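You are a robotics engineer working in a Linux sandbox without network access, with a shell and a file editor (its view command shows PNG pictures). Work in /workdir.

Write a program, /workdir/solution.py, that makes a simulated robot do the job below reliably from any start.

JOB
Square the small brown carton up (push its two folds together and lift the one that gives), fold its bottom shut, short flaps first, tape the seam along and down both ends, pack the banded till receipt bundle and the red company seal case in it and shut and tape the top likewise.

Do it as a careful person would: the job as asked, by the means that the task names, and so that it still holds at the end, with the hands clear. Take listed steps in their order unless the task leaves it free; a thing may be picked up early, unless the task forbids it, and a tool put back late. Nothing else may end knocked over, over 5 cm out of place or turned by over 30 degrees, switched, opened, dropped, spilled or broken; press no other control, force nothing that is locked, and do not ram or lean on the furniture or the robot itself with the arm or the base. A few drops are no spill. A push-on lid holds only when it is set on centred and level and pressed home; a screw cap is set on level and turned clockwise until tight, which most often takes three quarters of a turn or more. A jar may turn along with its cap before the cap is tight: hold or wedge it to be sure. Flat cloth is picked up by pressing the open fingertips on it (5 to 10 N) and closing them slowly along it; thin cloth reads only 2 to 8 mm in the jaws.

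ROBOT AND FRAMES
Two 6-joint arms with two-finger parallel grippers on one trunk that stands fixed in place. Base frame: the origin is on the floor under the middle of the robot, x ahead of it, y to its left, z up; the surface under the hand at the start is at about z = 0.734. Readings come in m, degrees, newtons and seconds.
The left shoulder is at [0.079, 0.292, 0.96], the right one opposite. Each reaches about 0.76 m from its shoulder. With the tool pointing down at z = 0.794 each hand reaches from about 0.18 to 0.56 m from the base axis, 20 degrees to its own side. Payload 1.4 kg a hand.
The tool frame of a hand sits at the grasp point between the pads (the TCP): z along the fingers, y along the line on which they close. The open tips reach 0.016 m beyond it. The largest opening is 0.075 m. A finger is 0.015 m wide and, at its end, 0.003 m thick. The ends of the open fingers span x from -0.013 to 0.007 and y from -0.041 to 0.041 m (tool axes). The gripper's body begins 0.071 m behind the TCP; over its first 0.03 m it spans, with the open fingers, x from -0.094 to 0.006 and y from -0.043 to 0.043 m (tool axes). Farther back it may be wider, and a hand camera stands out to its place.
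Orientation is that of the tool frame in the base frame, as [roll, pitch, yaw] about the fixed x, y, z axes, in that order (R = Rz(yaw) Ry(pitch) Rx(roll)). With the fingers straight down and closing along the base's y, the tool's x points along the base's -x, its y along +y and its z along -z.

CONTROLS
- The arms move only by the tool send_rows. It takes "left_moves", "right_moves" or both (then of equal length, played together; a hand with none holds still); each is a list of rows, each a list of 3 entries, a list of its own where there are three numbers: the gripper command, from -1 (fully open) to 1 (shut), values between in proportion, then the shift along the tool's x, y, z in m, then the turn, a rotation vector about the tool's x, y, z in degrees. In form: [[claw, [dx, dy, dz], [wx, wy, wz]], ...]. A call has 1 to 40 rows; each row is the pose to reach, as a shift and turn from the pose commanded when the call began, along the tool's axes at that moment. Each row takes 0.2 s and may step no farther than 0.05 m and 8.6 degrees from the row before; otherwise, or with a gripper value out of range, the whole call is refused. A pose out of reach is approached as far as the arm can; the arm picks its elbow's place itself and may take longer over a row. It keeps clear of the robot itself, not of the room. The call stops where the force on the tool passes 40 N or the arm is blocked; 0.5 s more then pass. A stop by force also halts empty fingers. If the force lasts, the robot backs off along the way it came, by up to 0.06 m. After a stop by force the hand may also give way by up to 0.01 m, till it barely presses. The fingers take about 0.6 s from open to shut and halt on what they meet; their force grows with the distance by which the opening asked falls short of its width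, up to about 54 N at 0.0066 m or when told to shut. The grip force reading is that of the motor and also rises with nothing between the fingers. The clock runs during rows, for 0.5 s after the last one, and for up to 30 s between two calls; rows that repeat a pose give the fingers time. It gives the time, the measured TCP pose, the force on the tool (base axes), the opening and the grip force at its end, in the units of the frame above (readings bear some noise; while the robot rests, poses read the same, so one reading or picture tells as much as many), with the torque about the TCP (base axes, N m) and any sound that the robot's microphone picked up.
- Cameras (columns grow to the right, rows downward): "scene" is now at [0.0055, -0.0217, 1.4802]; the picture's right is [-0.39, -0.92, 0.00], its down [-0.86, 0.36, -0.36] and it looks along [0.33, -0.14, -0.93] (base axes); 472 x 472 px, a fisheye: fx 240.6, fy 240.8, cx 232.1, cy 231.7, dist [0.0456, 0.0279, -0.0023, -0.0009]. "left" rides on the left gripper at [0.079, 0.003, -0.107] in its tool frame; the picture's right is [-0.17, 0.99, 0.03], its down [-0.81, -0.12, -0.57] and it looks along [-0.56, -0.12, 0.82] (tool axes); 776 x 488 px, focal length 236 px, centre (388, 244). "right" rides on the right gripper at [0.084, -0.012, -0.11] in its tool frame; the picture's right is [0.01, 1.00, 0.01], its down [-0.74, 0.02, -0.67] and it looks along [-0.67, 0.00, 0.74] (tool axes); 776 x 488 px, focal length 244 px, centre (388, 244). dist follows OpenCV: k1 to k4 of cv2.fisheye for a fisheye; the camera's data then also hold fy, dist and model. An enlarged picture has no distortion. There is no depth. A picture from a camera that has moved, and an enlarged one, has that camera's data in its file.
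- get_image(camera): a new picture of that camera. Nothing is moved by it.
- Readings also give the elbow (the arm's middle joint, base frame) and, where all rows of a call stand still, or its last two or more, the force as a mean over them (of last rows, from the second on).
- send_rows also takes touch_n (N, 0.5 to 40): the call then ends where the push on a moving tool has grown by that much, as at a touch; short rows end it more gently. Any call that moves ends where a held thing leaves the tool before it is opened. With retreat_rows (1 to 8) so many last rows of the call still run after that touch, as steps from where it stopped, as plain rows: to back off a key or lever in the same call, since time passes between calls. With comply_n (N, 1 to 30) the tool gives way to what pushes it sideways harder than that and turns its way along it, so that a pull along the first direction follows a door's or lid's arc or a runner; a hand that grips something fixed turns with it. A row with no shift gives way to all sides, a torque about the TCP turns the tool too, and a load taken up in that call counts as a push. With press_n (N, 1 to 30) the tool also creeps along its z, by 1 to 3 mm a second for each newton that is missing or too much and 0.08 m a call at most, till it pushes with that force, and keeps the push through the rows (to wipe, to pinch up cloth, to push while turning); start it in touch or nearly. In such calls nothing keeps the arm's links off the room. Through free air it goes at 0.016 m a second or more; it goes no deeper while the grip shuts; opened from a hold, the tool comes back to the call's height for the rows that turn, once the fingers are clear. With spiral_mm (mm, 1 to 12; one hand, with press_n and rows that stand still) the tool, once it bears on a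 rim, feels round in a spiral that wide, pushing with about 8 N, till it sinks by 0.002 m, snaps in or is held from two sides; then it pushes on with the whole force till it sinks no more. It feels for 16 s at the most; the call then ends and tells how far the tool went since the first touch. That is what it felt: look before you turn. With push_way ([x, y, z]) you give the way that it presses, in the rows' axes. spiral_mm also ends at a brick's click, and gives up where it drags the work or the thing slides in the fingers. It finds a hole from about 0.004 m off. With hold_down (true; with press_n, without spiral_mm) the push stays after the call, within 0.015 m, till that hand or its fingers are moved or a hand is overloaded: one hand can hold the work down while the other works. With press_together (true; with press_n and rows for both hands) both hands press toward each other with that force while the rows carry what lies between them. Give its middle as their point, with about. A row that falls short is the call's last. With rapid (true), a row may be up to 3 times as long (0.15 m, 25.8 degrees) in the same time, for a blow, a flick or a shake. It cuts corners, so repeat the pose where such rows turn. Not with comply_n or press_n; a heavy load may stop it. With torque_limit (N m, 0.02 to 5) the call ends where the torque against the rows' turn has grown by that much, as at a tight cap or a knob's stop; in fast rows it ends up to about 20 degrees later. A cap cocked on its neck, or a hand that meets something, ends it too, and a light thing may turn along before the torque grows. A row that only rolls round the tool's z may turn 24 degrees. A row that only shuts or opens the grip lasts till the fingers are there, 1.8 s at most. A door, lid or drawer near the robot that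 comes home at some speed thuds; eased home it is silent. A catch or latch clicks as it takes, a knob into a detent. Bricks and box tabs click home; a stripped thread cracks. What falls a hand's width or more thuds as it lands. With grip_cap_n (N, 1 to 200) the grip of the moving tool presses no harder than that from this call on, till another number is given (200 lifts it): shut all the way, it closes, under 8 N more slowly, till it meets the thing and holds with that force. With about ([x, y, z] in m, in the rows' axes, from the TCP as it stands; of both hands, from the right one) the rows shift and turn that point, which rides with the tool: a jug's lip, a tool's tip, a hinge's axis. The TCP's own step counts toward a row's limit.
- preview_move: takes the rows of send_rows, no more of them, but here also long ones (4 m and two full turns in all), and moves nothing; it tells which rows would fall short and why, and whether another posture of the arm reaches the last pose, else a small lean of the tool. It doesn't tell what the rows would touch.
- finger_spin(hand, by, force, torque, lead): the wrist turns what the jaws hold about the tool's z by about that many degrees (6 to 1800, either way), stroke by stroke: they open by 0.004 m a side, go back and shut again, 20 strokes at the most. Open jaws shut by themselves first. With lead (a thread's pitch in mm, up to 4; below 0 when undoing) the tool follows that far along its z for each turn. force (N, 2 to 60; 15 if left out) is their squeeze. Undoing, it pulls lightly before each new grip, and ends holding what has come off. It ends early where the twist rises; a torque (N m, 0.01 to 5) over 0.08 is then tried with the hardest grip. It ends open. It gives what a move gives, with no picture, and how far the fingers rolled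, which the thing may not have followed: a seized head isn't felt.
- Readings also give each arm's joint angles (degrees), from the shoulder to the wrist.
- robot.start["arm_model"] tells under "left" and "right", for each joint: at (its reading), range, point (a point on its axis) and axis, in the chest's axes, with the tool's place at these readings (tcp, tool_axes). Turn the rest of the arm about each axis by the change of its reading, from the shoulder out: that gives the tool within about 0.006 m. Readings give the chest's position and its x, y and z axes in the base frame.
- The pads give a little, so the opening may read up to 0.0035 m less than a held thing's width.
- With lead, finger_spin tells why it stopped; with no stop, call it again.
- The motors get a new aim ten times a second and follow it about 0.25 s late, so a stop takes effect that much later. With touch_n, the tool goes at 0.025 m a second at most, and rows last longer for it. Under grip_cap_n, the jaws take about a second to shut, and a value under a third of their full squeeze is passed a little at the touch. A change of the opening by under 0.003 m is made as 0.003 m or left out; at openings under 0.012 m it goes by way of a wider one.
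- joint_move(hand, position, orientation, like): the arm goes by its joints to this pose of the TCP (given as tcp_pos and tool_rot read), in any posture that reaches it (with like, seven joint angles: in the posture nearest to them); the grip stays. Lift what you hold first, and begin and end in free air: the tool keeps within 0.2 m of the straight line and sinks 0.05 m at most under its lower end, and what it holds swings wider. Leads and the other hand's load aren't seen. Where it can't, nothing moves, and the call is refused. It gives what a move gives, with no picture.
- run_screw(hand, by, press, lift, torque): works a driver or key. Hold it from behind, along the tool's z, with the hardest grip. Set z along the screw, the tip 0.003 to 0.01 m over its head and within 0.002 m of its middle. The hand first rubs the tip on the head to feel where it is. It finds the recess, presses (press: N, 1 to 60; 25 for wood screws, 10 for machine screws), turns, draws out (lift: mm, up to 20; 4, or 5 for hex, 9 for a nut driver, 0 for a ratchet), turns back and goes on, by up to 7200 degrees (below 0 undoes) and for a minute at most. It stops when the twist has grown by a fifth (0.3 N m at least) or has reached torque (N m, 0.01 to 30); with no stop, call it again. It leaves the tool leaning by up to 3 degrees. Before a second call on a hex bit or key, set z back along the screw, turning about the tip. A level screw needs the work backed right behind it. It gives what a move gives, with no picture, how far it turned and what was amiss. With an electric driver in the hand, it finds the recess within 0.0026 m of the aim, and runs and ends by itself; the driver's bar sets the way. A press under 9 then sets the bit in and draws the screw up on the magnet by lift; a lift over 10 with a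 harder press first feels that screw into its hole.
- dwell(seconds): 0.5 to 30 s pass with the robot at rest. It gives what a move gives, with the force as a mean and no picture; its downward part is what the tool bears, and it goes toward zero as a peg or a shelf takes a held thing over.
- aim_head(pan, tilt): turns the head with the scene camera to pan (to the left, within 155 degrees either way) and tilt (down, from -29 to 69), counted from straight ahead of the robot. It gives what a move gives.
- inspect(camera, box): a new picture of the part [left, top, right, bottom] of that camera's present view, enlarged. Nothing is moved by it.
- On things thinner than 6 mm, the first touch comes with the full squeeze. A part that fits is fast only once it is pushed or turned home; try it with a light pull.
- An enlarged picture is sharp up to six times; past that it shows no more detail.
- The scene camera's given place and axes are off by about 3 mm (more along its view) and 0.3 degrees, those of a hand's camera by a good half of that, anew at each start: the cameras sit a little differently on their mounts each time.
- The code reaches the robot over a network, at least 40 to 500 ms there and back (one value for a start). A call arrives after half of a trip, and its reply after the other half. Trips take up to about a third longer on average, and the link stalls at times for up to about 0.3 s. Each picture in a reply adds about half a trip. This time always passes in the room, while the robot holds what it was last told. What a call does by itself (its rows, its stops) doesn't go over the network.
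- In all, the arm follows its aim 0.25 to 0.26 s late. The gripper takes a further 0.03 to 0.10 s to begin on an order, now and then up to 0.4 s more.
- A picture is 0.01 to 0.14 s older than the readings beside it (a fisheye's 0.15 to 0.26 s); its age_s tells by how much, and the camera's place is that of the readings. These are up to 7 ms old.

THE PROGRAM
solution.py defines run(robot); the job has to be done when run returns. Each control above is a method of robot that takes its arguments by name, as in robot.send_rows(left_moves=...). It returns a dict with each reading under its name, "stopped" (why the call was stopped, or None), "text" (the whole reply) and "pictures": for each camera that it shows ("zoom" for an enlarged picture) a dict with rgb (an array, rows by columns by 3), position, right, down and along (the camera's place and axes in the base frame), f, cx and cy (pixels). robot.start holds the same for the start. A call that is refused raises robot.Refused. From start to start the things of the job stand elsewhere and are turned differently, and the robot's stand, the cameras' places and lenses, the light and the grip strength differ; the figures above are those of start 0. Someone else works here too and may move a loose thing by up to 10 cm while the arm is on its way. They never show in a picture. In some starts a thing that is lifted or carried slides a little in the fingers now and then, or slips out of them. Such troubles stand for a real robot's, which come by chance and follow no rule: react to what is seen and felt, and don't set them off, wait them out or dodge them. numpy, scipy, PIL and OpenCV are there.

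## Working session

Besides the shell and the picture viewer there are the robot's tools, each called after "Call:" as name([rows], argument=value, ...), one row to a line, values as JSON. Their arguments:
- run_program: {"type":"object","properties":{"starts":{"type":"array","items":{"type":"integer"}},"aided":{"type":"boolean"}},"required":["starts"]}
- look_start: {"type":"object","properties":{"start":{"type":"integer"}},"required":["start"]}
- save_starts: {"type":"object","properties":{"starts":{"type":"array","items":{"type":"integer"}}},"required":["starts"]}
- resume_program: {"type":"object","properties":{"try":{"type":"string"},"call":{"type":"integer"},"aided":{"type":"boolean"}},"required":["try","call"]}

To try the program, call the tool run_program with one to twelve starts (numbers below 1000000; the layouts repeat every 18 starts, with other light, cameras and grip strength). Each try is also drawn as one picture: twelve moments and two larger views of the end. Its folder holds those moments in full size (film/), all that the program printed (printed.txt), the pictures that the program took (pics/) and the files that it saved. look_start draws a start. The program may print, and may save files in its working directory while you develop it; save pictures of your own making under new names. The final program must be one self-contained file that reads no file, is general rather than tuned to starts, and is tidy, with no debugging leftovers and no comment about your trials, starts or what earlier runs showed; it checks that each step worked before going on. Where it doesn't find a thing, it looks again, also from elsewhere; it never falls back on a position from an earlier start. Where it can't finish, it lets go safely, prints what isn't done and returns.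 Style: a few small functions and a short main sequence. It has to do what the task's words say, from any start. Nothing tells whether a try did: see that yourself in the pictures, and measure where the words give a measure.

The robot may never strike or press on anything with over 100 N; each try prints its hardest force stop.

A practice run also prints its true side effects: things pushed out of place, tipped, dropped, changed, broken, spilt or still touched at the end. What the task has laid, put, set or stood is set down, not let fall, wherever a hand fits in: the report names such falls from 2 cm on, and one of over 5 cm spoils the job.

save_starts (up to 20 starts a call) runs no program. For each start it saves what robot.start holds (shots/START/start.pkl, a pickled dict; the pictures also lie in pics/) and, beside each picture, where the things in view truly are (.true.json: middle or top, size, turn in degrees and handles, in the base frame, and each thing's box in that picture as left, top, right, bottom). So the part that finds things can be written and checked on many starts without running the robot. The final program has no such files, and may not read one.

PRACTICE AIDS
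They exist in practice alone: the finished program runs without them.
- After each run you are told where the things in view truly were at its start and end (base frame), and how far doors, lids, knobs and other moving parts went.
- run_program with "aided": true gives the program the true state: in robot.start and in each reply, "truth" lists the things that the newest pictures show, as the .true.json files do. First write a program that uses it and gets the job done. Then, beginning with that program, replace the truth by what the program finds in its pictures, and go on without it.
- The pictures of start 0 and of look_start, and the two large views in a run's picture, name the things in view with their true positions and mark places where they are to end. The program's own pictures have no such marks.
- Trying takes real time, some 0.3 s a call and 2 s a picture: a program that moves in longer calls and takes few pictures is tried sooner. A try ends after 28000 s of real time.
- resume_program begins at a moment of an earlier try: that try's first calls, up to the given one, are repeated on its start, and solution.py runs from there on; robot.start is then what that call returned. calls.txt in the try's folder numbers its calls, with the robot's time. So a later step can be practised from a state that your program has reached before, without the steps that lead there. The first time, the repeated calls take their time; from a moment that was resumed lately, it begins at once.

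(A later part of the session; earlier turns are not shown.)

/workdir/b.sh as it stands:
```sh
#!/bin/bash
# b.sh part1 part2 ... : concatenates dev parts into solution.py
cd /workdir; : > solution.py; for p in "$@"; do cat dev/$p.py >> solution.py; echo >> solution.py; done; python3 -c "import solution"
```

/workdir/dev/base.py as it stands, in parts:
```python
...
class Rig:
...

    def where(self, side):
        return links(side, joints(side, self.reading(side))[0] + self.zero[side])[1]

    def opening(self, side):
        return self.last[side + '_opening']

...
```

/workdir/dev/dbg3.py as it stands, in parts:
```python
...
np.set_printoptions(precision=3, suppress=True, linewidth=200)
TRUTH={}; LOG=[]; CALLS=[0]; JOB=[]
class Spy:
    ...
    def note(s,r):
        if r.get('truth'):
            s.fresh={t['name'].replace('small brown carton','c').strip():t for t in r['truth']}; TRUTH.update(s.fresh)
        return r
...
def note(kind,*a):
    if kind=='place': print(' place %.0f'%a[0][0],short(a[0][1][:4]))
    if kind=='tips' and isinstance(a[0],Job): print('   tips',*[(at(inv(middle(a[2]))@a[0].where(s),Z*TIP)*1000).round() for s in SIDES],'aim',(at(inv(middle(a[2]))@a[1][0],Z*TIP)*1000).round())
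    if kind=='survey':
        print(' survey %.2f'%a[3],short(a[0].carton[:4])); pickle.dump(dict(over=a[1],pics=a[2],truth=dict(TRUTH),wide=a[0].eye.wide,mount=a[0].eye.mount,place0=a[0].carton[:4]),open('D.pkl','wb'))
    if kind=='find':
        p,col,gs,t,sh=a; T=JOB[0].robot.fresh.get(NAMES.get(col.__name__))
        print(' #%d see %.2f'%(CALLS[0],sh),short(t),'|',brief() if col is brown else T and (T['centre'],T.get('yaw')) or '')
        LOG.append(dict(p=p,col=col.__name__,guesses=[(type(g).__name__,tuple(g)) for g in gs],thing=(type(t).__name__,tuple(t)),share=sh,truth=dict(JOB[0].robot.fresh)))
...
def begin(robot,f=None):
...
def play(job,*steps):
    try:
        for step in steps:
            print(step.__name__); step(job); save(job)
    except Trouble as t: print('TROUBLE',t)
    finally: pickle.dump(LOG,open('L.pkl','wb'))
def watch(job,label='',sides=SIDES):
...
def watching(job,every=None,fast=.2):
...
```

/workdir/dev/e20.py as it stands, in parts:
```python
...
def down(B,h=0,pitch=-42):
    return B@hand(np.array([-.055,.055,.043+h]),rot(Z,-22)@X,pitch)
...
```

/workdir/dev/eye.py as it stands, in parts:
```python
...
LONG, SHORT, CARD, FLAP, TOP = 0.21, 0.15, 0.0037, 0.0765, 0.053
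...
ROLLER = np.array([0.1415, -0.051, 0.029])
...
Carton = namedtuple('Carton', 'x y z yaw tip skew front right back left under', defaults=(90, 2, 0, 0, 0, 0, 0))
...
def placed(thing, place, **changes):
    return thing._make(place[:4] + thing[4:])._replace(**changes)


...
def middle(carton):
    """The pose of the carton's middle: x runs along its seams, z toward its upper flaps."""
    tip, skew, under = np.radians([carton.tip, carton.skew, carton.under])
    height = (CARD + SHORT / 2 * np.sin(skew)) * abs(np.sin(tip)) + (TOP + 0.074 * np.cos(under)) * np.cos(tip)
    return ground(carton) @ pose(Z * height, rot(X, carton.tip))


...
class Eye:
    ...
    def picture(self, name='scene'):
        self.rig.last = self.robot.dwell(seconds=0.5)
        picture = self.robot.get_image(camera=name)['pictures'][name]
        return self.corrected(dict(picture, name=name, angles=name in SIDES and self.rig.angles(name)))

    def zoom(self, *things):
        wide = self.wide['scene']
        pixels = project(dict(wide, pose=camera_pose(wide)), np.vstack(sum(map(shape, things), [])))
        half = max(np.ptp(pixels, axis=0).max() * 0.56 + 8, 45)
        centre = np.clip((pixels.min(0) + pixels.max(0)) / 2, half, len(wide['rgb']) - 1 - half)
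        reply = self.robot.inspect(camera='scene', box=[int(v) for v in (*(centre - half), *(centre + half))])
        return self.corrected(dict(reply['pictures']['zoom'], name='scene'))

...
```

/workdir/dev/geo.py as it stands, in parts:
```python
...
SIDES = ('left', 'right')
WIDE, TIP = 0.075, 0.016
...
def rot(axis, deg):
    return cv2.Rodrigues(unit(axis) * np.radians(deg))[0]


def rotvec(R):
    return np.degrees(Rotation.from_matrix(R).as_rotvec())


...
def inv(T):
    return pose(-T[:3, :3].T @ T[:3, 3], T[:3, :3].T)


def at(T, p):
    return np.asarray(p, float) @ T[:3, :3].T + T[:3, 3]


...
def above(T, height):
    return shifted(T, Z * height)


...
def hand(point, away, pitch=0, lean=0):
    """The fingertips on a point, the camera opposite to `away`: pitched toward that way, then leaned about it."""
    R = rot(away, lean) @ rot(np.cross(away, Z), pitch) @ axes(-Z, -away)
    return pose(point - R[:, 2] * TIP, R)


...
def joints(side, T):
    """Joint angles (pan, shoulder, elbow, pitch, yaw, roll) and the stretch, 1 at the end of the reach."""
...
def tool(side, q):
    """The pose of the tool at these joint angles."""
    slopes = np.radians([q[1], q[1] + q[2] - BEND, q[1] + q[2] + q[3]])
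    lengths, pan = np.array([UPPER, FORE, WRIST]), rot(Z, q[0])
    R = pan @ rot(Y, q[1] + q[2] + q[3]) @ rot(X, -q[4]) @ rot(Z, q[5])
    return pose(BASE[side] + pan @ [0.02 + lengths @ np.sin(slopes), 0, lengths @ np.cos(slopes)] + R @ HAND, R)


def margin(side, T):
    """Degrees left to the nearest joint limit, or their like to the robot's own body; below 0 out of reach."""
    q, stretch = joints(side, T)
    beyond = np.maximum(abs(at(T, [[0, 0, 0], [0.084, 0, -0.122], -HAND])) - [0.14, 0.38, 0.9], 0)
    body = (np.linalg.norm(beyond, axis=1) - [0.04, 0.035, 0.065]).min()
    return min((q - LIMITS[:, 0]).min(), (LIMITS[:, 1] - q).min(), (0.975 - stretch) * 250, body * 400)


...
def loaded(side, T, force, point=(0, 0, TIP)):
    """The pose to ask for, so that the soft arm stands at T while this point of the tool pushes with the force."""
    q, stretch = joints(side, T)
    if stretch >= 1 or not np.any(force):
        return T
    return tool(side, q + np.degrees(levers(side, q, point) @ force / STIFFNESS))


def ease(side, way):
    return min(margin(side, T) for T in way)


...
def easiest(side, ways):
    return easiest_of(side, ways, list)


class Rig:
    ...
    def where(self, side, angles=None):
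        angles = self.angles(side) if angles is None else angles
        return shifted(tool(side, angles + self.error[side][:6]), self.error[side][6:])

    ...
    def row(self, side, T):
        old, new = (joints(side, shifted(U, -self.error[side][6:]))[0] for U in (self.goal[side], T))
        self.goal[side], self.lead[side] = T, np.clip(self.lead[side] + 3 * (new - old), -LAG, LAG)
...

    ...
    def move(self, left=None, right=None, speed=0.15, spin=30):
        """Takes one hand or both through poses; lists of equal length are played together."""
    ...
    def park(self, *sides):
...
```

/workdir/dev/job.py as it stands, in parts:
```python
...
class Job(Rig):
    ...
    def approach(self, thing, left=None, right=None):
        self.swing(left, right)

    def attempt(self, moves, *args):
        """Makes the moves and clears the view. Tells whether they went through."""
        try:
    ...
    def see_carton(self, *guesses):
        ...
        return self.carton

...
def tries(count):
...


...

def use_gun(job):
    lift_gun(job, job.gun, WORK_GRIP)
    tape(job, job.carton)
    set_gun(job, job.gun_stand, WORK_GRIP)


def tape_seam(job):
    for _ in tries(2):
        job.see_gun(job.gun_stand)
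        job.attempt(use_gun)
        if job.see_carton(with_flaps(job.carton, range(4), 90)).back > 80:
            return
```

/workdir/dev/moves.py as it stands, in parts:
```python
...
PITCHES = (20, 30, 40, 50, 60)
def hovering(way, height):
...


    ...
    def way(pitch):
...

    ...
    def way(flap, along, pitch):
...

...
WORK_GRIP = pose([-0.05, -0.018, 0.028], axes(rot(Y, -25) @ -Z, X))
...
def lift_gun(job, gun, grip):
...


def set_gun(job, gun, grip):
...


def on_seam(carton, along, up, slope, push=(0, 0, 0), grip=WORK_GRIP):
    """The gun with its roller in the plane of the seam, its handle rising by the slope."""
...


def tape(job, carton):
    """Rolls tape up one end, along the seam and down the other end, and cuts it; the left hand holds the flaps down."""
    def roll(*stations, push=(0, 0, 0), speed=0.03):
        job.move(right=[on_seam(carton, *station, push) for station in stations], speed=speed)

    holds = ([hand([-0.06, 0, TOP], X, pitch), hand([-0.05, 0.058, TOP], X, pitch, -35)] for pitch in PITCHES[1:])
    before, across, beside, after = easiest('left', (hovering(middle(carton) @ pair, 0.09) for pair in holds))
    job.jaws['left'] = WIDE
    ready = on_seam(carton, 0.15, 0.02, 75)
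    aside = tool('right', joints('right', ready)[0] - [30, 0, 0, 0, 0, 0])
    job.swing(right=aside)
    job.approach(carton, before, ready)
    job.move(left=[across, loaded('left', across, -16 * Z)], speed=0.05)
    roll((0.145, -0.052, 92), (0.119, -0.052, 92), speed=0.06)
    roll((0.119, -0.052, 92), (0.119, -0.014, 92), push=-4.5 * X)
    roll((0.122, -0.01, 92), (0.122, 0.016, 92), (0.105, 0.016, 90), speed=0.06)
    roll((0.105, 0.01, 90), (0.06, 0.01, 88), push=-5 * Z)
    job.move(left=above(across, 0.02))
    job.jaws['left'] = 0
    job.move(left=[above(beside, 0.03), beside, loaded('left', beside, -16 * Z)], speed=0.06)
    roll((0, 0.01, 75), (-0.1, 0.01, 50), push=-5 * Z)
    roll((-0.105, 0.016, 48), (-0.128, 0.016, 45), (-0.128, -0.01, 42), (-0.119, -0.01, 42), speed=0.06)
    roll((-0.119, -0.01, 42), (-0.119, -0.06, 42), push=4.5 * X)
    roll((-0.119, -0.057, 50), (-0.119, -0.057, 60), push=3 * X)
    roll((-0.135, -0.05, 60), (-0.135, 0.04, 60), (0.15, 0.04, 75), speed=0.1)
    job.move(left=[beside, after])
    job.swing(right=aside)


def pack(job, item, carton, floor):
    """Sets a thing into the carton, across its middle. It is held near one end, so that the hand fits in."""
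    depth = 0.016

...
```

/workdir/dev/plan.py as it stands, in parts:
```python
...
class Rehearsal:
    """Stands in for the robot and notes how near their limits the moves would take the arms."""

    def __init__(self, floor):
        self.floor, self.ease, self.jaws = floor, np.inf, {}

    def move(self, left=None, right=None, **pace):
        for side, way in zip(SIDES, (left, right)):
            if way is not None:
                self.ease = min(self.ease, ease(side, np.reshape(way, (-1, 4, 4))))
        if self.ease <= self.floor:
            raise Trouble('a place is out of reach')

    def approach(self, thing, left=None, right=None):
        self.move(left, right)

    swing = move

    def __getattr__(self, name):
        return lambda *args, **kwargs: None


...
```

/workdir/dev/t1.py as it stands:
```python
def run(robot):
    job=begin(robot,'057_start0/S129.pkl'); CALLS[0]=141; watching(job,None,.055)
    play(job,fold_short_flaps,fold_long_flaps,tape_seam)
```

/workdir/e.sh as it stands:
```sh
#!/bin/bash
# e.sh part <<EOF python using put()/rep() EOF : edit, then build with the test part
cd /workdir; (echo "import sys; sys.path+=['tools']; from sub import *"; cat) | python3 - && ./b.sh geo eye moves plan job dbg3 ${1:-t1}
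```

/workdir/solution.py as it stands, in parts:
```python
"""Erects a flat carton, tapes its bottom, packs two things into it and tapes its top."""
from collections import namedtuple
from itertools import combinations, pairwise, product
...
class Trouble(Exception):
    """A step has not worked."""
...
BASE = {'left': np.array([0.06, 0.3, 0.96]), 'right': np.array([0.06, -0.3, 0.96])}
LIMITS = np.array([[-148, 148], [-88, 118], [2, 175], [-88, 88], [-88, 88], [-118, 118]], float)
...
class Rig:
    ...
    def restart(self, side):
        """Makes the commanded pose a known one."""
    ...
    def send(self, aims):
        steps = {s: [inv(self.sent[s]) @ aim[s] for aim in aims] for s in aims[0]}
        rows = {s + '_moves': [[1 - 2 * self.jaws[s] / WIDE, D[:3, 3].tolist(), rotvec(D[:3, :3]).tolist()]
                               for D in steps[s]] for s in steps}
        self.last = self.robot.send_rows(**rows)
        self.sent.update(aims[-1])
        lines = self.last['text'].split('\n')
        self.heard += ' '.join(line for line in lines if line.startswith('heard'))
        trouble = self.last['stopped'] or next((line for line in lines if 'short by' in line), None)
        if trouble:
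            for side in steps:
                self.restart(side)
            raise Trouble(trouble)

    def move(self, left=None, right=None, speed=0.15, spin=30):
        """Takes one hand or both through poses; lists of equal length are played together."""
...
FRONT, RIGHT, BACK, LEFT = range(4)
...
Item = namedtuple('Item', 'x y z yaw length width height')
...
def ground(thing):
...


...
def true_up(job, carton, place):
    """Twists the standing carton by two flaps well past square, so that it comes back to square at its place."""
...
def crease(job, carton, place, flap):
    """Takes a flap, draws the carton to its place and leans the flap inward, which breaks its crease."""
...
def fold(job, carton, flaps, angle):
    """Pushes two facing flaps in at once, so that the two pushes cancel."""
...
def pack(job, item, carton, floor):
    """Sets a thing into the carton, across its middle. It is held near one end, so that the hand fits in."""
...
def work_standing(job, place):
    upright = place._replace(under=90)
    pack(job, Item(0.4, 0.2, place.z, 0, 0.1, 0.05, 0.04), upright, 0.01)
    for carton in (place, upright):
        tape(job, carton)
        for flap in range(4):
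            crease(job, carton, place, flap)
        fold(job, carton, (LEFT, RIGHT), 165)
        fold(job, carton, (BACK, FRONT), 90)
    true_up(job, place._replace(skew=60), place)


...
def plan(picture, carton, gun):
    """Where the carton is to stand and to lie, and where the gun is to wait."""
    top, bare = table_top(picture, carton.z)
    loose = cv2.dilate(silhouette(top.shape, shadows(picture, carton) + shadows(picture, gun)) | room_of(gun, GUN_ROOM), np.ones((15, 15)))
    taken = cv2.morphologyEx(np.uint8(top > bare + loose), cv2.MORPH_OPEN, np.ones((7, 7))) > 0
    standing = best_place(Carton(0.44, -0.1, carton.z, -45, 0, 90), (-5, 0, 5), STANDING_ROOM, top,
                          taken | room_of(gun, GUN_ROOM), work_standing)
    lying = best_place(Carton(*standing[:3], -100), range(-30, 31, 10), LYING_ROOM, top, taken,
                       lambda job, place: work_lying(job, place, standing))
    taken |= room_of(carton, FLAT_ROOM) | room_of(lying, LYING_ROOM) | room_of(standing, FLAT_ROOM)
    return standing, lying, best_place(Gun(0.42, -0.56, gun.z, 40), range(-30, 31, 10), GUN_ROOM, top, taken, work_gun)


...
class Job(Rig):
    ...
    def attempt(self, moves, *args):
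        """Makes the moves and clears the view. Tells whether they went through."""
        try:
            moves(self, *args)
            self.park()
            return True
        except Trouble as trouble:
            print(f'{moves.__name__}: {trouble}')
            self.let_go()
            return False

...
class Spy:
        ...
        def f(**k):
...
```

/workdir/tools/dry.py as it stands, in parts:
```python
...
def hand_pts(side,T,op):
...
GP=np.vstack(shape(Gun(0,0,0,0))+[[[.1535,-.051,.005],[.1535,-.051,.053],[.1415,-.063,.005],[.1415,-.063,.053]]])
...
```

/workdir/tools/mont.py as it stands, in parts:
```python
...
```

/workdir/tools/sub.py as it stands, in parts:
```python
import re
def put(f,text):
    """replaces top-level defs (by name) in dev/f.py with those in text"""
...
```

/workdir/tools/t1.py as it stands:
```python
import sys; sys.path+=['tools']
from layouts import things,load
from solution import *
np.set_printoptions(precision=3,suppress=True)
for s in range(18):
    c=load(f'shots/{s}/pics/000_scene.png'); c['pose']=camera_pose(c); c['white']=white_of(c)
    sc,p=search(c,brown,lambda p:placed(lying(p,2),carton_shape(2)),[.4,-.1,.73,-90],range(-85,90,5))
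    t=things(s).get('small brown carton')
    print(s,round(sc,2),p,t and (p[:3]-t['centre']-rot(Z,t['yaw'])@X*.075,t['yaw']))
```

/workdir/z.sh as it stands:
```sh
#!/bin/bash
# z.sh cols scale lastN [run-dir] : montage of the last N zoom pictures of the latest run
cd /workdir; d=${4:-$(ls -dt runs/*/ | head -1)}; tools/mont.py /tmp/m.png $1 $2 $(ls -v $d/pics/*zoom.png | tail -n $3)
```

View /tmp/m.png

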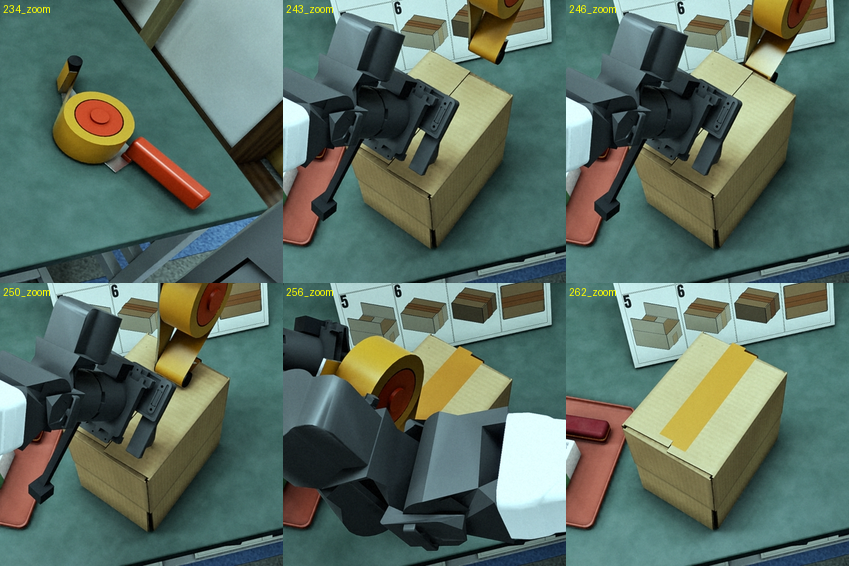

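```bash
cd /workdir && cat > tools/dry3.py <<'E'
import sys; sys.path+=['.','tools']
from dry import *
def clear(c,L):
    best=(999,)
    for st in ((0,.01,75),(-.05,.01,62),(-.1,.01,50),(-.128,.016,45),(-.128,-.01,42),(-.119,-.06,42),(-.119,-.057,60),(-.135,.04,60)):
        T=on_seam(c,*st); A=hand_pts('left',L,0); B=np.vstack([hand_pts('right',T,.022),np.c_[at(T@inv(WORK_GRIP),GP),0*GP[:,0]]])
        d=(np.linalg.norm(A[:,None,:3]-B[None,:,:3],axis=2)-A[:,None,3]-B[None,:,3]); best=min(best,(round(d.min()*1000),round(d[:,:39].min()*1000),st[0],*map(int,np.unravel_index(d.argmin(),d.shape))))
    return best
for yaw in (-50,):
  c=Carton(.46,-.105,z,yaw,0,90)
  for lean in (35,45,55):
    for pitch in (20,30,40):
      for u in (-.05,-.02):
        L=middle(c)@hand([u,.058,TOP],X,pitch,-lean); print(yaw,lean,pitch,u,'margin %.0f'%margin('left',L),clear(c,L))
E
python3 tools/dry3.py
```

```text
-50 35 20 -0.05 margin -17 (32, 72, -0.05, 6, 97)
-50 35 20 -0.02 margin -30 (34, 99, 0, 7, 97)
-50 35 30 -0.05 margin 5 (32, 82, -0.05, 6, 97)
-50 35 30 -0.02 margin -7 (30, 34, -0.128, 38, 65)
-50 35 40 -0.05 margin 28 (20, 53, -0.128, 38, 89)
-50 35 40 -0.02 margin 16 (28, 56, -0.119, 38, 87)
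-50 45 20 -0.05 margin -22 (32, 92, -0.05, 6, 97)
-50 45 20 -0.02 margin -34 (35, 117, 0, 7, 97)
-50 45 30 -0.05 margin 1 (31, 95, -0.05, 6, 97)
-50 45 30 -0.02 margin -11 (34, 120, 0, 6, 97)
-50 45 40 -0.05 margin 26 (31, 108, -0.05, 6, 97)
-50 45 40 -0.02 margin 14 (34, 121, 0, 6, 97)
-50 55 20 -0.05 margin -28 (32, 108, -0.05, 6, 97)
-50 55 20 -0.02 margin -39 (35, 136, 0, 6, 97)
-50 55 30 -0.05 margin -3 (31, 112, -0.05, 6, 97)
-50 55 30 -0.02 margin -14 (34, 137, 0, 6, 97)
-50 55 40 -0.05 margin 24 (31, 118, -0.05, 6, 97)
-50 55 40 -0.02 margin 13 (33, 137, 0, 6, 97)
```

```bash
cd /workdir && ./e.sh <<'E'
put('moves','''def tape(job, carton):
    """Rolls tape up one end, along the seam and down the other end, and cuts it; the left hand holds the flaps down."""
    def roll(*stations, push=(0, 0, 0), speed=0.03):
        job.move(right=[on_seam(carton, *station, push) for station in stations], speed=speed)

    holds = ([hand([-0.06, 0, TOP], X, pitch), hand([-0.05, 0.058, TOP], X, pitch, -46)] for pitch in PITCHES[1:])
    before, across, beside, after = easiest('left', (hovering(middle(carton) @ pair, 0.09) for pair in holds))
    job.jaws['left'] = WIDE
    ready = on_seam(carton, 0.15, 0.03, 75)
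    aside = tool('right', joints('right', ready)[0] - [30, 0, 0, 0, 0, 0])
    job.swing(right=aside)
    try:
        job.approach(carton, before, ready)
        job.move(left=[across, loaded('left', across, -16 * Z)], speed=0.05)
        roll((0.145, -0.052, 92), (0.119, -0.052, 92), speed=0.06)
        roll((0.119, -0.052, 92), (0.119, -0.014, 92), push=-4.5 * X)
        roll((0.122, -0.01, 92), (0.122, 0.016, 92), (0.105, 0.016, 90), speed=0.06)
        roll((0.105, 0.01, 90), (0.06, 0.01, 88), push=-5 * Z)
        job.move(left=above(across, 0.02))
        job.jaws['left'] = 0
        job.move(left=[above(beside, 0.03), beside, loaded('left', beside, -16 * Z)], speed=0.06)
        roll((0, 0.01, 75), (-0.1, 0.01, 50), push=-5 * Z)
        roll((-0.105, 0.016, 48), (-0.128, 0.016, 45), (-0.128, -0.01, 42), (-0.119, -0.01, 42), speed=0.06)
        roll((-0.119, -0.01, 42), (-0.119, -0.06, 42), push=4.5 * X)
        roll((-0.119, -0.057, 50), (-0.119, -0.057, 60), push=3 * X)
        roll((-0.135, -0.05, 60), speed=0.1)
    finally:
        roller = at(job.where('right') @ inv(WORK_GRIP), ROLLER)
        job.move(right=[above(job.goal['right'], middle(carton)[2, 3] + TOP + 0.045 - roller[2]), ready], speed=0.1)
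        job.move(left=[job.where('left'), after])
        job.swing(right=aside)
''')
put('job','''def use_gun(job):
    lift_gun(job, job.gun, WORK_GRIP)
    try:
        tape(job, job.carton)
    finally:
        set_gun(job, job.gun_stand, WORK_GRIP)


def turn_over(job):
    lying = job.lying._replace(skew=90, under=90)
    for _ in tries(4):
        if job.see_carton(lying).tip:
            return
        job.attempt(lay_down, job.carton, placed(job.carton, lying))
''')
rep('plan','''    swing = move
''','''    def where(self, side):
        return self.goal[side]

    swing = move
''','self.floor, self.ease, self.jaws = floor, np.inf, {}','self.floor, self.ease, self.jaws, self.goal = floor, np.inf, {}, {}',
'''                self.ease = min(self.ease, ease(side, np.reshape(way, (-1, 4, 4))))
''','''                way = np.reshape(way, (-1, 4, 4))
                self.ease, self.goal[side] = min(self.ease, ease(side, way)), way[-1]
''')
rep('job','''        self.swing(left, right)

    def attempt''','''        self.swing(left, right)
        note('approach', self, thing, [s for s, T in zip(SIDES, (left, right)) if T is not None])

    def attempt''')
rep('dbg3','''    if kind=='survey':''','''    if kind=='approach' and LOOK:
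        import inspect
        for p in [a[0].eye.picture(s) for s in a[2]]+[a[0].eye.zoom(a[1])]: ALOG.append(dict(p=p,thing=(type(a[1]).__name__,tuple(a[1])),move=inspect.stack()[2].function))
    if kind=='survey':''','TRUTH={};','LOOK=[]; ALOG=[]; TRUTH={};',"finally: pickle.dump(LOG,open('L.pkl','wb'))","finally: pickle.dump(LOG,open('L.pkl','wb')); pickle.dump(ALOG,open('A.pkl','wb'))")
open('dev/t1.py','w').write('''def far_look(job):
    M=middle(job.carton); T=hand(at(M,[.27,-.03,.05]),rot(Z,30)@M[:3,1],10); print(margin('right',T)); job.swing(right=T); ALOG.append(dict(p=job.eye.picture('right'),thing=('Carton',tuple(job.carton)),move='far')); job.park()
def run(robot):
    job=begin(robot,'059_start0/S189.pkl'); LOOK.append(1); watching(job,None,.055)
    play(job,tape_seam,far_look,turn_over,stand)
''')
E
```

```text
(no output)
```

Call:
resume_program(try="059_start0", call=189, aided=true)

```text
start 0: the program ran to its end; ended at 551 s after 46 calls; force stops 0; side effects: none; picture: runs/060_start0/film.png
truly, at the start (base frame, m): small brown carton middle [0.494, -0.112, 0.736], turned -79.0 degrees; banded till receipt bundle middle [0.491, 0.178, 0.761], turned 153.0 degrees; small brown carton inside top [0.45, -0.12, 0.813], turned -79.0 degrees; red company seal case middle [0.581, 0.116, 0.753], turned -116.0 degrees; outgoing goods tray middle [0.558, 0.192, 0.741], turned -117.0 degrees; small brown carton left bottom flap middle [0.405, -0.098, 0.742], turned to 0.0 degrees (shut 90.0, open 0.0); small brown carton front bottom flap middle [0.406, -0.128, 0.736], turned to 0.0 degrees (shut 90.0, open 0.0); small brown carton back bottom flap middle [0.434, -0.276, 0.745], turned to 0.0 degrees (shut 90.0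, open 0.0); small brown carton left wall middle [0.488, -0.082, 0.742], turned to 2.0 degrees (shut 90.0, open 0.0); small brown carton back wall middle [0.521, -0.259, 0.745], turned to 178.0 degrees (shut 90.0, open 0.0); small brown carton left top flap middle [0.572, -0.067, 0.742], turned to 0.0 degrees (shut 90.0, open 0.0); small brown carton front top flap middle [0.581, -0.095, 0.736], turned to 0.0 degrees (shut 90.0, open 0.0); small brown carton back top flap middle [0.609, -0.243, 0.745], turned to 0.0 degrees (shut 90.0, open 0.0); red tape gun middle [0.486, -0.45, 0.763], turned 31.0 degrees
truly, at the end (base frame, m): small brown carton middle [0.404, -0.152, 0.861], turned -48.0 degrees; banded till receipt bundle middle [0.491, 0.178, 0.761], turned 153.0 degrees; small brown carton inside top [0.462, -0.101, 0.905], turned -48.0 degrees; red company seal case middle [0.581, 0.116, 0.753], turned -116.0 degrees; red tape gun middle [0.439, -0.623, 0.763], turned 19.0 degrees
truly, parts that move: small brown carton left bottom flap turns from 90 (shut) to 0 (open) degrees: 0 at the start, -0.3 to 161.3 on the way, 90.7 at the end; small brown carton front bottom flap turns from 90 (shut) to 0 (open) degrees: 0 at the start, -1.4 to 90.3 on the way, 90.3 at the end; small brown carton back bottom flap turns from 90 (shut) to 0 (open) degrees: 0 at the start, -7.6 to 90.3 on the way, 90.3 at the end; small brown carton left wall turns from 90 (shut) to 0 (open) degrees: 2 at the start, 2 to 89.8 on the way, 87.5 at the end; small brown carton back wall turns from 90 (shut) to 0 (open) degrees: 178 at the start, 90.2 to 178 on the way, 92.5 at the end; small brown carton left top flap turns from 90 (shut) to 0 (open) degrees: 0 at the start, -1.3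 to 0 on the way, -1.3 at the end; small brown carton front top flap turns from 90 (shut) to 0 (open) degrees: 0 at the start, -0.3 to 1 on the way, 0.3 at the end; small brown carton back top flap turns from 90 (shut) to 0 (open) degrees: 0 at the start, 0 to 1.3 on the way, 0.8 at the end
tape_seam
 #193 see 0.66 (0.433 -0.627 0.733 19) | ([0.434, -0.63, 0.763], 19.0)
    l e[ 58 -67  91] F[ 0  0 18] op 74.9 BBF=90 FBF=90 LBF=91 RBF=90 RW=87 [ 0.464 -0.107  0.861] y-50.0 t90 
    r e[ 23 -33 -21] F[  2  -4 -10] op 21.8 BBF=90 FBF=90 LBF=91 RBF=90 RW=88 [ 0.463 -0.102  0.862] y-48.0 t90 heard: rip, rip
    r e[ 2 -1  9] F[ 8 -1  6] op 21.8 BBF=90 FBF=90 LBF=91 RBF=90 RW=88 [ 0.464 -0.103  0.861] y-48.0 t90 heard: rip, rip
    r e[ 3 -6  2] F[-1 -6 -1] op 21.8 BBF=90 FBF=90 LBF=91 RBF=90 RW=88 [ 0.464 -0.103  0.861] y-48.0 t90 heard: rip, rip, rip, rip, rip, ripheard: rip, rip
    r e[-3  0  0] F[0 0 4] op 21.8 BBF=90 FBF=90 LBF=91 RBF=90 RW=88 [ 0.464 -0.103  0.861] y-48.0 t90 heard: snap
use_gun: right hand out of reach, approached as far as the arm can: row 4 (row 4: the arm would meet the other arm; short by 0.007 m and 1.0 degrees)
 #235 see 0.93 (0.460 -0.101 0.733 -48 0 87 82 86 88 90 0) | 
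 saved 235 t=550
far_look
-35.99032671352195
TROUBLE a place is out of reach
```

```bash
cd /workdir && ./z.sh 3 0.6 6; tail -48 runs/060_start0/calls.txt | tr '\n' ';'
```

```text
(849, 566)
188 434.1 s send_rows;189 434.4 s inspect;190 436.1 s dwell;191 437.2 s joint_move;192 438.4 s joint_move;193 438.8 s inspect;194 443.4 s send_rows;195 444.8 s dwell;196 445.1 s get_image;197 445.7 s inspect;198 448.2 s send_rows;199 450.1 s send_rows;200 452.4 s send_rows;201 458.9 s send_rows;202 464.2 s send_rows;203 465.6 s dwell;204 466.0 s get_image;205 467.6 s dwell;206 468.0 s get_image;207 468.5 s inspect;208 474.4 s send_rows;209 474.8 s inspect;210 478.5 s send_rows;211 482.6 s send_rows;212 483.0 s inspect;213 486.3 s send_rows;214 490.8 s send_rows;215 491.2 s inspect;216 493.7 s send_rows;217 499.0 s send_rows;218 508.0 s send_rows;219 510.9 s send_rows;220 511.2 s inspect;221 513.1 s send_rows;222 514.2 s joint_move;223 519.6 s send_rows;224 522.5 s send_rows;225 525.2 s send_rows;226 532.0 s send_rows;227 534.7 s send_rows;228 535.0 s inspect;229 536.9 s send_rows;230 538.8 s send_rows;231 541.0 s send_rows;232 542.6 s send_rows;233 545.4 s send_rows;234 549.9 s send_rows;235 550.2 s inspect;
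```

View /tmp/m.png

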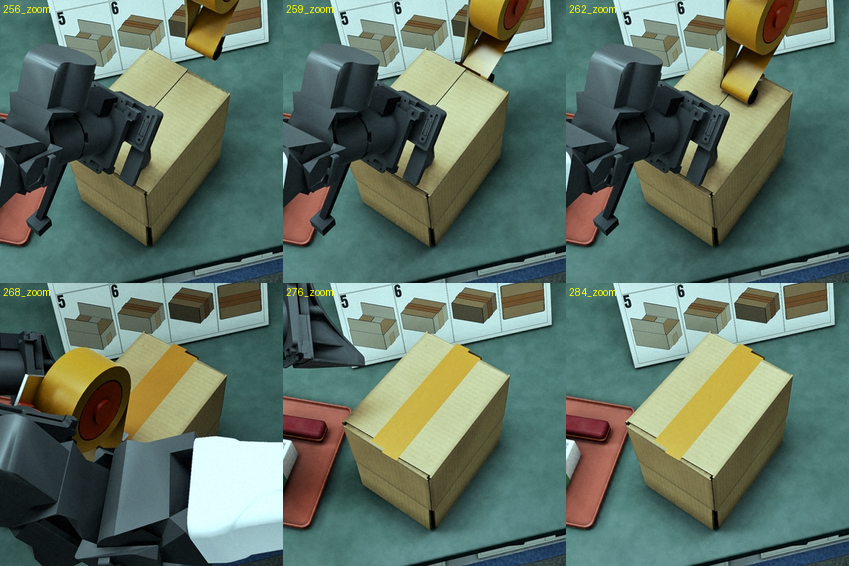

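```bash
cd /workdir && ./e.sh <<'E'
open('dev/t1.py','w').write('''def prev(job,L,R):
    rows={}
    for s,T in zip(SIDES,(L,R)):
        if T is None: continue
        g,l=job.goal[s],job.lead[s]; D=inv(job.sent[s])@job.row(s,T); job.goal[s],job.lead[s]=g,l
        rows[s+'_moves']=[[1,D[:3,3].tolist(),rotvec(D[:3,:3]).tolist()]]
    return job.robot.preview_move(**rows)['text'].replace('\\n',' ')[:170]
def run(robot):
    job=begin(robot,'059_start0/S189.pkl'); c=job.carton
    print(job.last['text'][:1500])
    for s in SIDES: print(s,at(inv(middle(c)),job.where(s)[:3,3]))
    for st in ((-.105,.016,48),(-.128,.016,45),(-.128,-.01,42),(-.119,-.06,42),(-.119,-.06,60),(-.16,.016,45),(-.128,.016,30),(-.128,.016,60)):
        print(st,prev(job,None,on_seam(c,*st)))
    job.eye.picture(); job.eye.picture('left'); job.eye.picture('right')
''')
E
```

```text
(no output)
```

Call:
resume_program(try="060_start0", call=220, aided=true)

```text
start 0: the program ran to its end; ended at 524 s after 17 calls; force stops 0; side effects: returns back bottom is still touched; returns gun is still touched; picture: runs/061_start0/film.png
truly, at the start (base frame, m): small brown carton middle [0.494, -0.112, 0.736], turned -79.0 degrees; banded till receipt bundle middle [0.491, 0.178, 0.761], turned 153.0 degrees; small brown carton inside top [0.45, -0.12, 0.813], turned -79.0 degrees; red company seal case middle [0.581, 0.116, 0.753], turned -116.0 degrees; outgoing goods tray middle [0.558, 0.192, 0.741], turned -117.0 degrees; small brown carton left bottom flap middle [0.405, -0.098, 0.742], turned to 0.0 degrees (shut 90.0, open 0.0); small brown carton front bottom flap middle [0.406, -0.128, 0.736], turned to 0.0 degrees (shut 90.0, open 0.0); small brown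 carton back bottom flap middle [0.434, -0.276, 0.745], turned to 0.0 degrees (shut 90.0, open 0.0); small brown carton left wall middle [0.488, -0.082, 0.742], turned to 2.0 degrees (shut 90.0, open 0.0); small brown carton back wall middle [0.521, -0.259, 0.745], turned to 178.0 degrees (shut 90.0, open 0.0); small brown carton left top flap middle [0.572, -0.067, 0.742], turned to 0.0 degrees (shut 90.0, open 0.0); small brown carton front top flap middle [0.581, -0.095, 0.736], turned to 0.0 degrees (shut 90.0, open 0.0); small brown carton back top flap middle [0.609, -0.243, 0.745], turned to 0.0 degrees (shut 90.0, open 0.0); red tape gun middle [0.486, -0.45, 0.763], turned 31.0 degrees
truly, at the end (base frame, m): small brown carton middle [0.404, -0.152, 0.861], turned -48.0 degrees; banded till receipt bundle middle [0.491, 0.178, 0.761], turned 153.0 degrees; small brown carton inside top [0.462, -0.101, 0.905], turned -48.0 degrees; small brown carton left bottom flap middle [0.417, -0.053, 0.907], turned to 90.7 degrees (shut 90.0, open 0.0); red tape gun middle [0.358, 0.007, 1.063], turned -51.0 degrees; small brown carton back bottom flap middle [0.495, -0.08, 0.911], turned to 90.3 degrees (shut 90.0, open 0.0); small brown carton back wall middle [0.523, -0.055, 0.861], turned to 92.5 degrees (shut 90.0, open 0.0); small brown carton left wall middle [0.393, -0.024, 0.861], turned to 87.5 degrees (shut 90.0, open 0.0); small brown carton front bottom flap middle [0.433, -0.127, 0.911], turned to 90.3 degrees (shut 90.0, open 0.0); small brown carton right bottom flap middle [0.51, -0.154, 0.907], turned to 90.2 degrees (shut 90.0, open 0.0); small brown carton left top flap middle [0.392, -0.023, 0.776], turned to -1.3 degrees (shut 90.0, open 0.0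); small brown carton back top flap middle [0.523, -0.055, 0.772], turned to 0.7 degrees (shut 90.0, open 0.0); small brown carton right wall middle [0.535, -0.183, 0.861], turned to 87.5 degrees (shut 90.0, open 0.0); small brown carton front top flap middle [0.404, -0.152, 0.772], turned to 0.4 degrees (shut 90.0, open 0.0); outgoing goods tray middle [0.558, 0.192, 0.741], turned -117.0 degrees; carton leaflet middle [0.807, -0.209, 0.867], turned -89.0 degrees
truly, parts that move: small brown carton left bottom flap turns from 90 (shut) to 0 (open) degrees: 0 at the start, 0 to 90.7 on the way, 90.7 at the end; small brown carton front bottom flap turns from 90 (shut) to 0 (open) degrees: 0 at the start, 0 to 90.3 on the way, 90.3 at the end; small brown carton back bottom flap turns from 90 (shut) to 0 (open) degrees: 0 at the start, 0 to 90.3 on the way, 90.3 at the end; small brown carton left wall turns from 90 (shut) to 0 (open) degrees: 2 at the start, 2 to 87.5 on the way, 87.5 at the end; small brown carton back wall turns from 90 (shut) to 0 (open) degrees: 178 at the start, 92.5 to 178 on the way, 92.5 at the end; small brown carton left top flap turns from 90 (shut) to 0 (open) degrees: 0 at the start, -1.3 to 0 on the way, -1.3 at the end; small brown carton front top flap turns from 90 (shut) to 0 (open) degrees: 0 at the start, -0.3 to 0.4 on the way, 0.4 at the end; small brown carton back top flap turns from 90 (shut) to 0 (open) degrees: 0 at the start, 0 to 1.3 on the way, 0.7 at the end
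clock: 515.1
left_tcp_pos: [0.4678, -0.0162, 0.923]
left_tool_rot: [-122.9, 30.8, 171.5]
left_force: [-2.5, 1.0, 1.6]
left_torque: [0.07, 0.05, 0.05]
left_opening: 0.0
left_grip_force: 41.5
left_joint angles: [22.8, 35.1, 0.0, 92.3, 7.0, 41.8, 18.5]
left_elbow: [0.2181, 0.233, 1.1757]
right_tcp_pos: [0.3233, 0.0461, 1.0955]
right_tool_rot: [-115.4, 44.6, -86.7]
right_force: [0.5, -0.3, 0.1]
right_torque: [-0.04, -0.06, -0.04]
right_opening: 0.0218
right_grip_force: 53.9
right_joint angles: [70.3, 0.0, 0.0, 107.0, 8.7, 135.5, -23.5]
right_elbow: [0.0669, -0.2809, 1.224]
chest position: [-0.0003, -0.0001, 0.96]
chest axes: [[1.0, 0.0, 0.0001], [0.0, 1.0, 0.0], [-0.0001, 0.0, 1.0]]
head pan, tilt: [-15.1, 60.0]
left [-0.065  0.066  0.06 ]
right [-0.194 -0.002  0.226]
(-0.105, 0.016, 48) every row is in reach
(-0.128, 0.016, 45) right hand would fall short: row 1 (row 1: the arm would meet the other arm; short by 0.018 m and 2.0 degrees; no clear posture reaches the last pose from here; it does w
(-0.128, -0.01, 42) every row is in reach
(-0.119, -0.06, 42) every row is in reach
(-0.119, -0.06, 60) every row is in reach
(-0.16, 0.016, 45) right hand would fall short: row 1 (row 1: the arm would meet the other arm; short by 0.039 m and 2.0 degrees; no clear posture reaches the last pose from here; it does w
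(-0.128, 0.016, 30) every row is in reach
(-0.128, 0.016, 60) every row is in reach
```

```bash
cd /workdir && cat tools/easemap.py && python3 tools/easemap.py -48 -42 -36
```

```text
import sys,time; sys.path+=['.']
from solution import *
class R(Rehearsal):
    def __init__(s): s.jaws={}; s.w=(99,''); s.n=0
    def move(s,left=None,right=None,**k):
        s.n+=1
        for side,way in zip(SIDES,(left,right)):
            if way is not None:
                for T in np.reshape(way,(-1,4,4)):
                    m=margin(side,T); q,st=joints(side,T); j=np.minimum(q-LIMITS[:,0],LIMITS[:,1]-q)
                    s.w=min(s.w,(m,'%s%d%s'%(side[0],s.n,'S' if abs((.99-st)*400-m)<1e-6 else 'J%d'%(j.argmin()+1) if abs(j.min()-m)<1e-6 else 'B')))
    swing=move
def E(f):
    r=R(); f(r); return r.w
def fmt(ws): return ' '.join('%4d%-6s'%(w[0],w[1] if w[0]<8 else '') for w in ws)
z=.73
if __name__=='__main__':
 for yaw in map(int,sys.argv[1:]):
  print('yaw',yaw,'pack tape(bottom,top) crease foldS foldL true')
  for x in (.38,.44,.5):
    for y in (-.08,-.15,-.22):
        p=Carton(x,y,z,yaw,0,90); u=p._replace(under=90); m=lambda f: min(E(lambda r:f(r,c)) for c in (p,u))
        print('%.2f %.2f'%(x,y),fmt([E(lambda r:pack(r,Item(.4,.2,z,0,.1,.05,.04),u,.01)),E(lambda r:tape(r,p)),E(lambda r:tape(r,u)),min(m(lambda r,c:crease(r,c,f)) for f in range(4)),m(lambda r,c:fold(r,c,(LEFT,RIGHT),170)),m(lambda r,c:fold(r,c,(BACK,FRONT),90)),E(lambda r:true_up(r,p._replace(skew=60),p))]))
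yaw -48 pack tape(bottom,top) crease foldS foldL trueTraceback (most recent call last):
  File "/workdir/tools/easemap.py", line 23, in <module>
    print('%.2f %.2f'%(x,y),fmt([E(lambda r:pack(r,Item(.4,.2,z,0,.1,.05,.04),u,.01)),E(lambda r:tape(r,p)),E(lambda r:tape(r,u)),min(m(lambda r,c:crease(r,c,f)) for f in range(4)),m(lambda r,c:fold(r,c,(LEFT,RIGHT),170)),m(lambda r,c:fold(r,c,(BACK,FRONT),90)),E(lambda r:true_up(r,p._replace(skew=60),p))]))
                                                                                      ~^^^^^^^^^^^^^^^^^^^^
  File "/workdir/tools/easemap.py", line 14, in E
    r=R(); f(r); return r.w
           ~^^^
  File "/workdir/tools/easemap.py", line 23, in <lambda>
    print('%.2f %.2f'%(x,y),fmt([E(lambda r:pack(r,Item(.4,.2,z,0,.1,.05,.04),u,.01)),E(lambda r:tape(r,p)),E(lambda r:tape(r,u)),min(m(lambda r,c:crease(r,c,f)) for f in range(4)),m(lambda r,c:fold(r,c,(LEFT,RIGHT),170)),m(lambda r,c:fold(r,c,(BACK,FRONT),90)),E(lambda r:true_up(r,p._replace(skew=60),p))]))
                                                                                                 ~~~~^^^^^
  File "/workdir/solution.py", line 845, in tape
    roller = at(job.where('right') @ inv(WORK_GRIP), ROLLER)
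                ~~~~~~~~~^^^^^^^^^
  File "/workdir/solution.py", line 908, in where
    return self.goal[side]
           ~~~~~~~~~^^^^^^
TypeError: 'function' object is not subscriptable
```

```bash
cd /workdir && cat > tools/easemap.py <<'E'
import sys,time; sys.path+=['.']
from solution import *
class R(Rehearsal):
    def __init__(s): super().__init__(-999); s.w=(99,''); s.n=0
    def move(s,left=None,right=None,**k):
        s.n+=1
        for side,way in zip(SIDES,(left,right)):
            if way is not None:
                for T in np.reshape(way,(-1,4,4)):
                    s.goal[side]=T; m=margin(side,T); q,st=joints(side,T); j=np.minimum(q-LIMITS[:,0],LIMITS[:,1]-q)
                    s.w=min(s.w,(m,'%s%d%s'%(side[0],s.n,'S' if abs((.975-st)*250-m)<1e-6 else 'J%d'%(j.argmin()+1) if abs(j.min()-m)<1e-6 else 'B')))
    swing=move
def E(f):
    r=R(); f(r); return r.w
def fmt(ws): return ' '.join('%3d%-6s'%(w[0],w[1] if w[0]<8 else '') for w in ws)
z=.73
if __name__=='__main__':
 for yaw in map(int,sys.argv[1:]):
  print('yaw',yaw,'pack tape(bottom,top) crease foldS foldL true')
  for x in (.40,.45,.5):
    for y in (-.08,-.14,-.2):
        p=Carton(x,y,z,yaw,0,90); u=p._replace(under=90); m=lambda f: min(E(lambda r:f(r,c)) for c in (p,u))
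        print('%.2f %.2f'%(x,y),fmt([E(lambda r:pack(r,Item(.4,.2,z,0,.1,.05,.04),u,.01)),E(lambda r:tape(r,p)),E(lambda r:tape(r,u)),min(m(lambda r,c:crease(r,c,c,f)) for f in range(4)),m(lambda r,c:fold(r,c,(LEFT,RIGHT),165)),m(lambda r,c:fold(r,c,(BACK,FRONT),90)),E(lambda r:true_up(r,p._replace(skew=60),p))]))
E
python3 tools/easemap.py -48 -42 -36
```

```text
yaw -48 pack tape(bottom,top) crease foldS foldL true
0.40 -0.08  10        17         0r12B    15         9        11        16      
0.40 -0.14  10        10        -1r12B    17         8        10        22      
0.40 -0.20  10        12        -2r12B    12        -3l3J4    10        19      
0.45 -0.08  10        20        10        10        -2r4S     10        22      
0.45 -0.14  10        14        12        11         0r4J4    10        24      
0.45 -0.20   2l5S     17        11        10       -12l3S     10        13      
0.50 -0.08  10        10        12        10       -25r4S     11        21      
0.50 -0.14   4l5S      7r6S     22        11       -21r4S     10        13      
0.50 -0.20 -14l5S      0r6S     18         3l1S    -27l3S      0l1S     -1l1S   
yaw -42 pack tape(bottom,top) crease foldS foldL true
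0.40 -0.08  10        25        -1r12B    16         8        10        16      
0.40 -0.14  10        10        -2r12B    11         8        10        19      
0.40 -0.20  10        10        -2r12B    12        -5l3J4    10        15      
0.45 -0.08  10        18        11        11       -13r4J4    10        16      
0.45 -0.14  10        14        10        12        -8r4J4    10        12      
0.45 -0.20   5l5S      7r6S      9         8       -18r1J4    10        15      
0.50 -0.08  10         0r6S     20        13       -31r4S     10        10      
0.50 -0.14   8        -2r6S     16        14       -26r4S     10        16      
0.50 -0.20 -11l5S     -9r6S      9        -1l1S    -27l3S     10         1l1S   
yaw -36 pack tape(bottom,top) crease foldS foldL true
0.40 -0.08  10        24        -2r12B    12         3r4J4    10        11      
0.40 -0.14  10        11        -2r12B    10         4r4J4    10        14      
0.40 -0.20  10         5l3B     -2r12B     8       -25r1J4    10        11      
0.45 -0.08  10         9        10        13       -14r4S     11        10      
0.45 -0.14  10         5r6S      9        12       -17r4J4    11        11      
0.45 -0.20   7l5S     -3r6S      8         1l1S    -27r1J4    14        17      
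0.50 -0.08  10        -9r6S      9        10       -37r4S     10        13      
0.50 -0.14  10       -12r6S      6r6S     10       -32r4S     10        20      
0.50 -0.20  -9l5S    -20r6S     -1r6S     -7l1S    -41r1S     11         3l1S   
```

```bash
cd /workdir && ./e.sh <<'E'
rep('geo','''        lines = self.last['text'].split('\\n')
        self.heard += ' '.join(line for line in lines if line.startswith('heard'))
        trouble = self.last['stopped'] or next((line for line in lines if 'short by' in line), None)
        if trouble:
            for side in steps:
                self.restart(side)
            raise Trouble(trouble)
''','''        self.heard += ''.join(re.findall('heard:(.*)', self.last['text']))
        short = [float(distance) for distance in re.findall(r'short by (\\S+) m', self.last['text'])]
        trouble = self.last['stopped'] or max(short, default=0) > 0.015 and 'an arm falls short'
        if trouble or short:
            note('short', self.last['text'])
            for side in steps:
                self.restart(side)
        if trouble:
            raise Trouble(trouble)
''','from collections','import re\nfrom collections')
rep('dbg3',"    if kind=='survey':","    if kind=='short': print('  !!',[l[:200] for l in a[0].split('\\n') if 'short by' in l or 'stop' in l])\n    if kind=='survey':")
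rep('plan','''    upright = place._replace(under=90)
''','''    """The seam has to point past the left shoulder, or the gun's handle would meet the left arm."""
    job.ease, upright = 300 * at(inv(ground(place)), BASE['left'])[1], place._replace(under=90)
''','Carton(0.44, -0.1, carton.z, -45, 0, 90), (-5, 0, 5)','Carton(0.43, -0.12, carton.z, -46, 0, 90), (-6, -3, 0, 3, 6)')
rep('job','except Trouble as trouble:','except (Trouble, self.robot.Refused) as trouble:')
open('dev/t1.py','w').write('''def far_look(job):
    M=middle(job.carton); T,=easiest('right',([M@hand([.22,-.14,.05],Y,10,lean)] for lean in (0,-10,-20,-30))); print(margin('right',T)); job.swing(right=T); ALOG.append(dict(p=job.eye.picture('right'),thing=('Carton',tuple(job.carton)),move='far')); job.park()
def run(robot):
    job=begin(robot,'059_start0/S189.pkl'); LOOK.append(1); watching(job,None,.055)
    play(job,tape_seam,far_look,turn_over,stand)
''')
E
python3 -c "
from solution import *
for c in (Carton(.46,-.1,.73,-48,0,90),Carton(.42,-.12,.73,-42,0,90),Carton(.42,-.12,.73,-42,0,90,under=90)):
  print([round(margin('right',middle(c)@hand([.22,-.14,.05],Y,10,l))) for l in (10,0,-10,-20,-30)])"
```

```text
[-1, 14, 30, 43, 56]
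[0, 17, 32, 46, 60]
[15, 33, 47, 61, 60]
```

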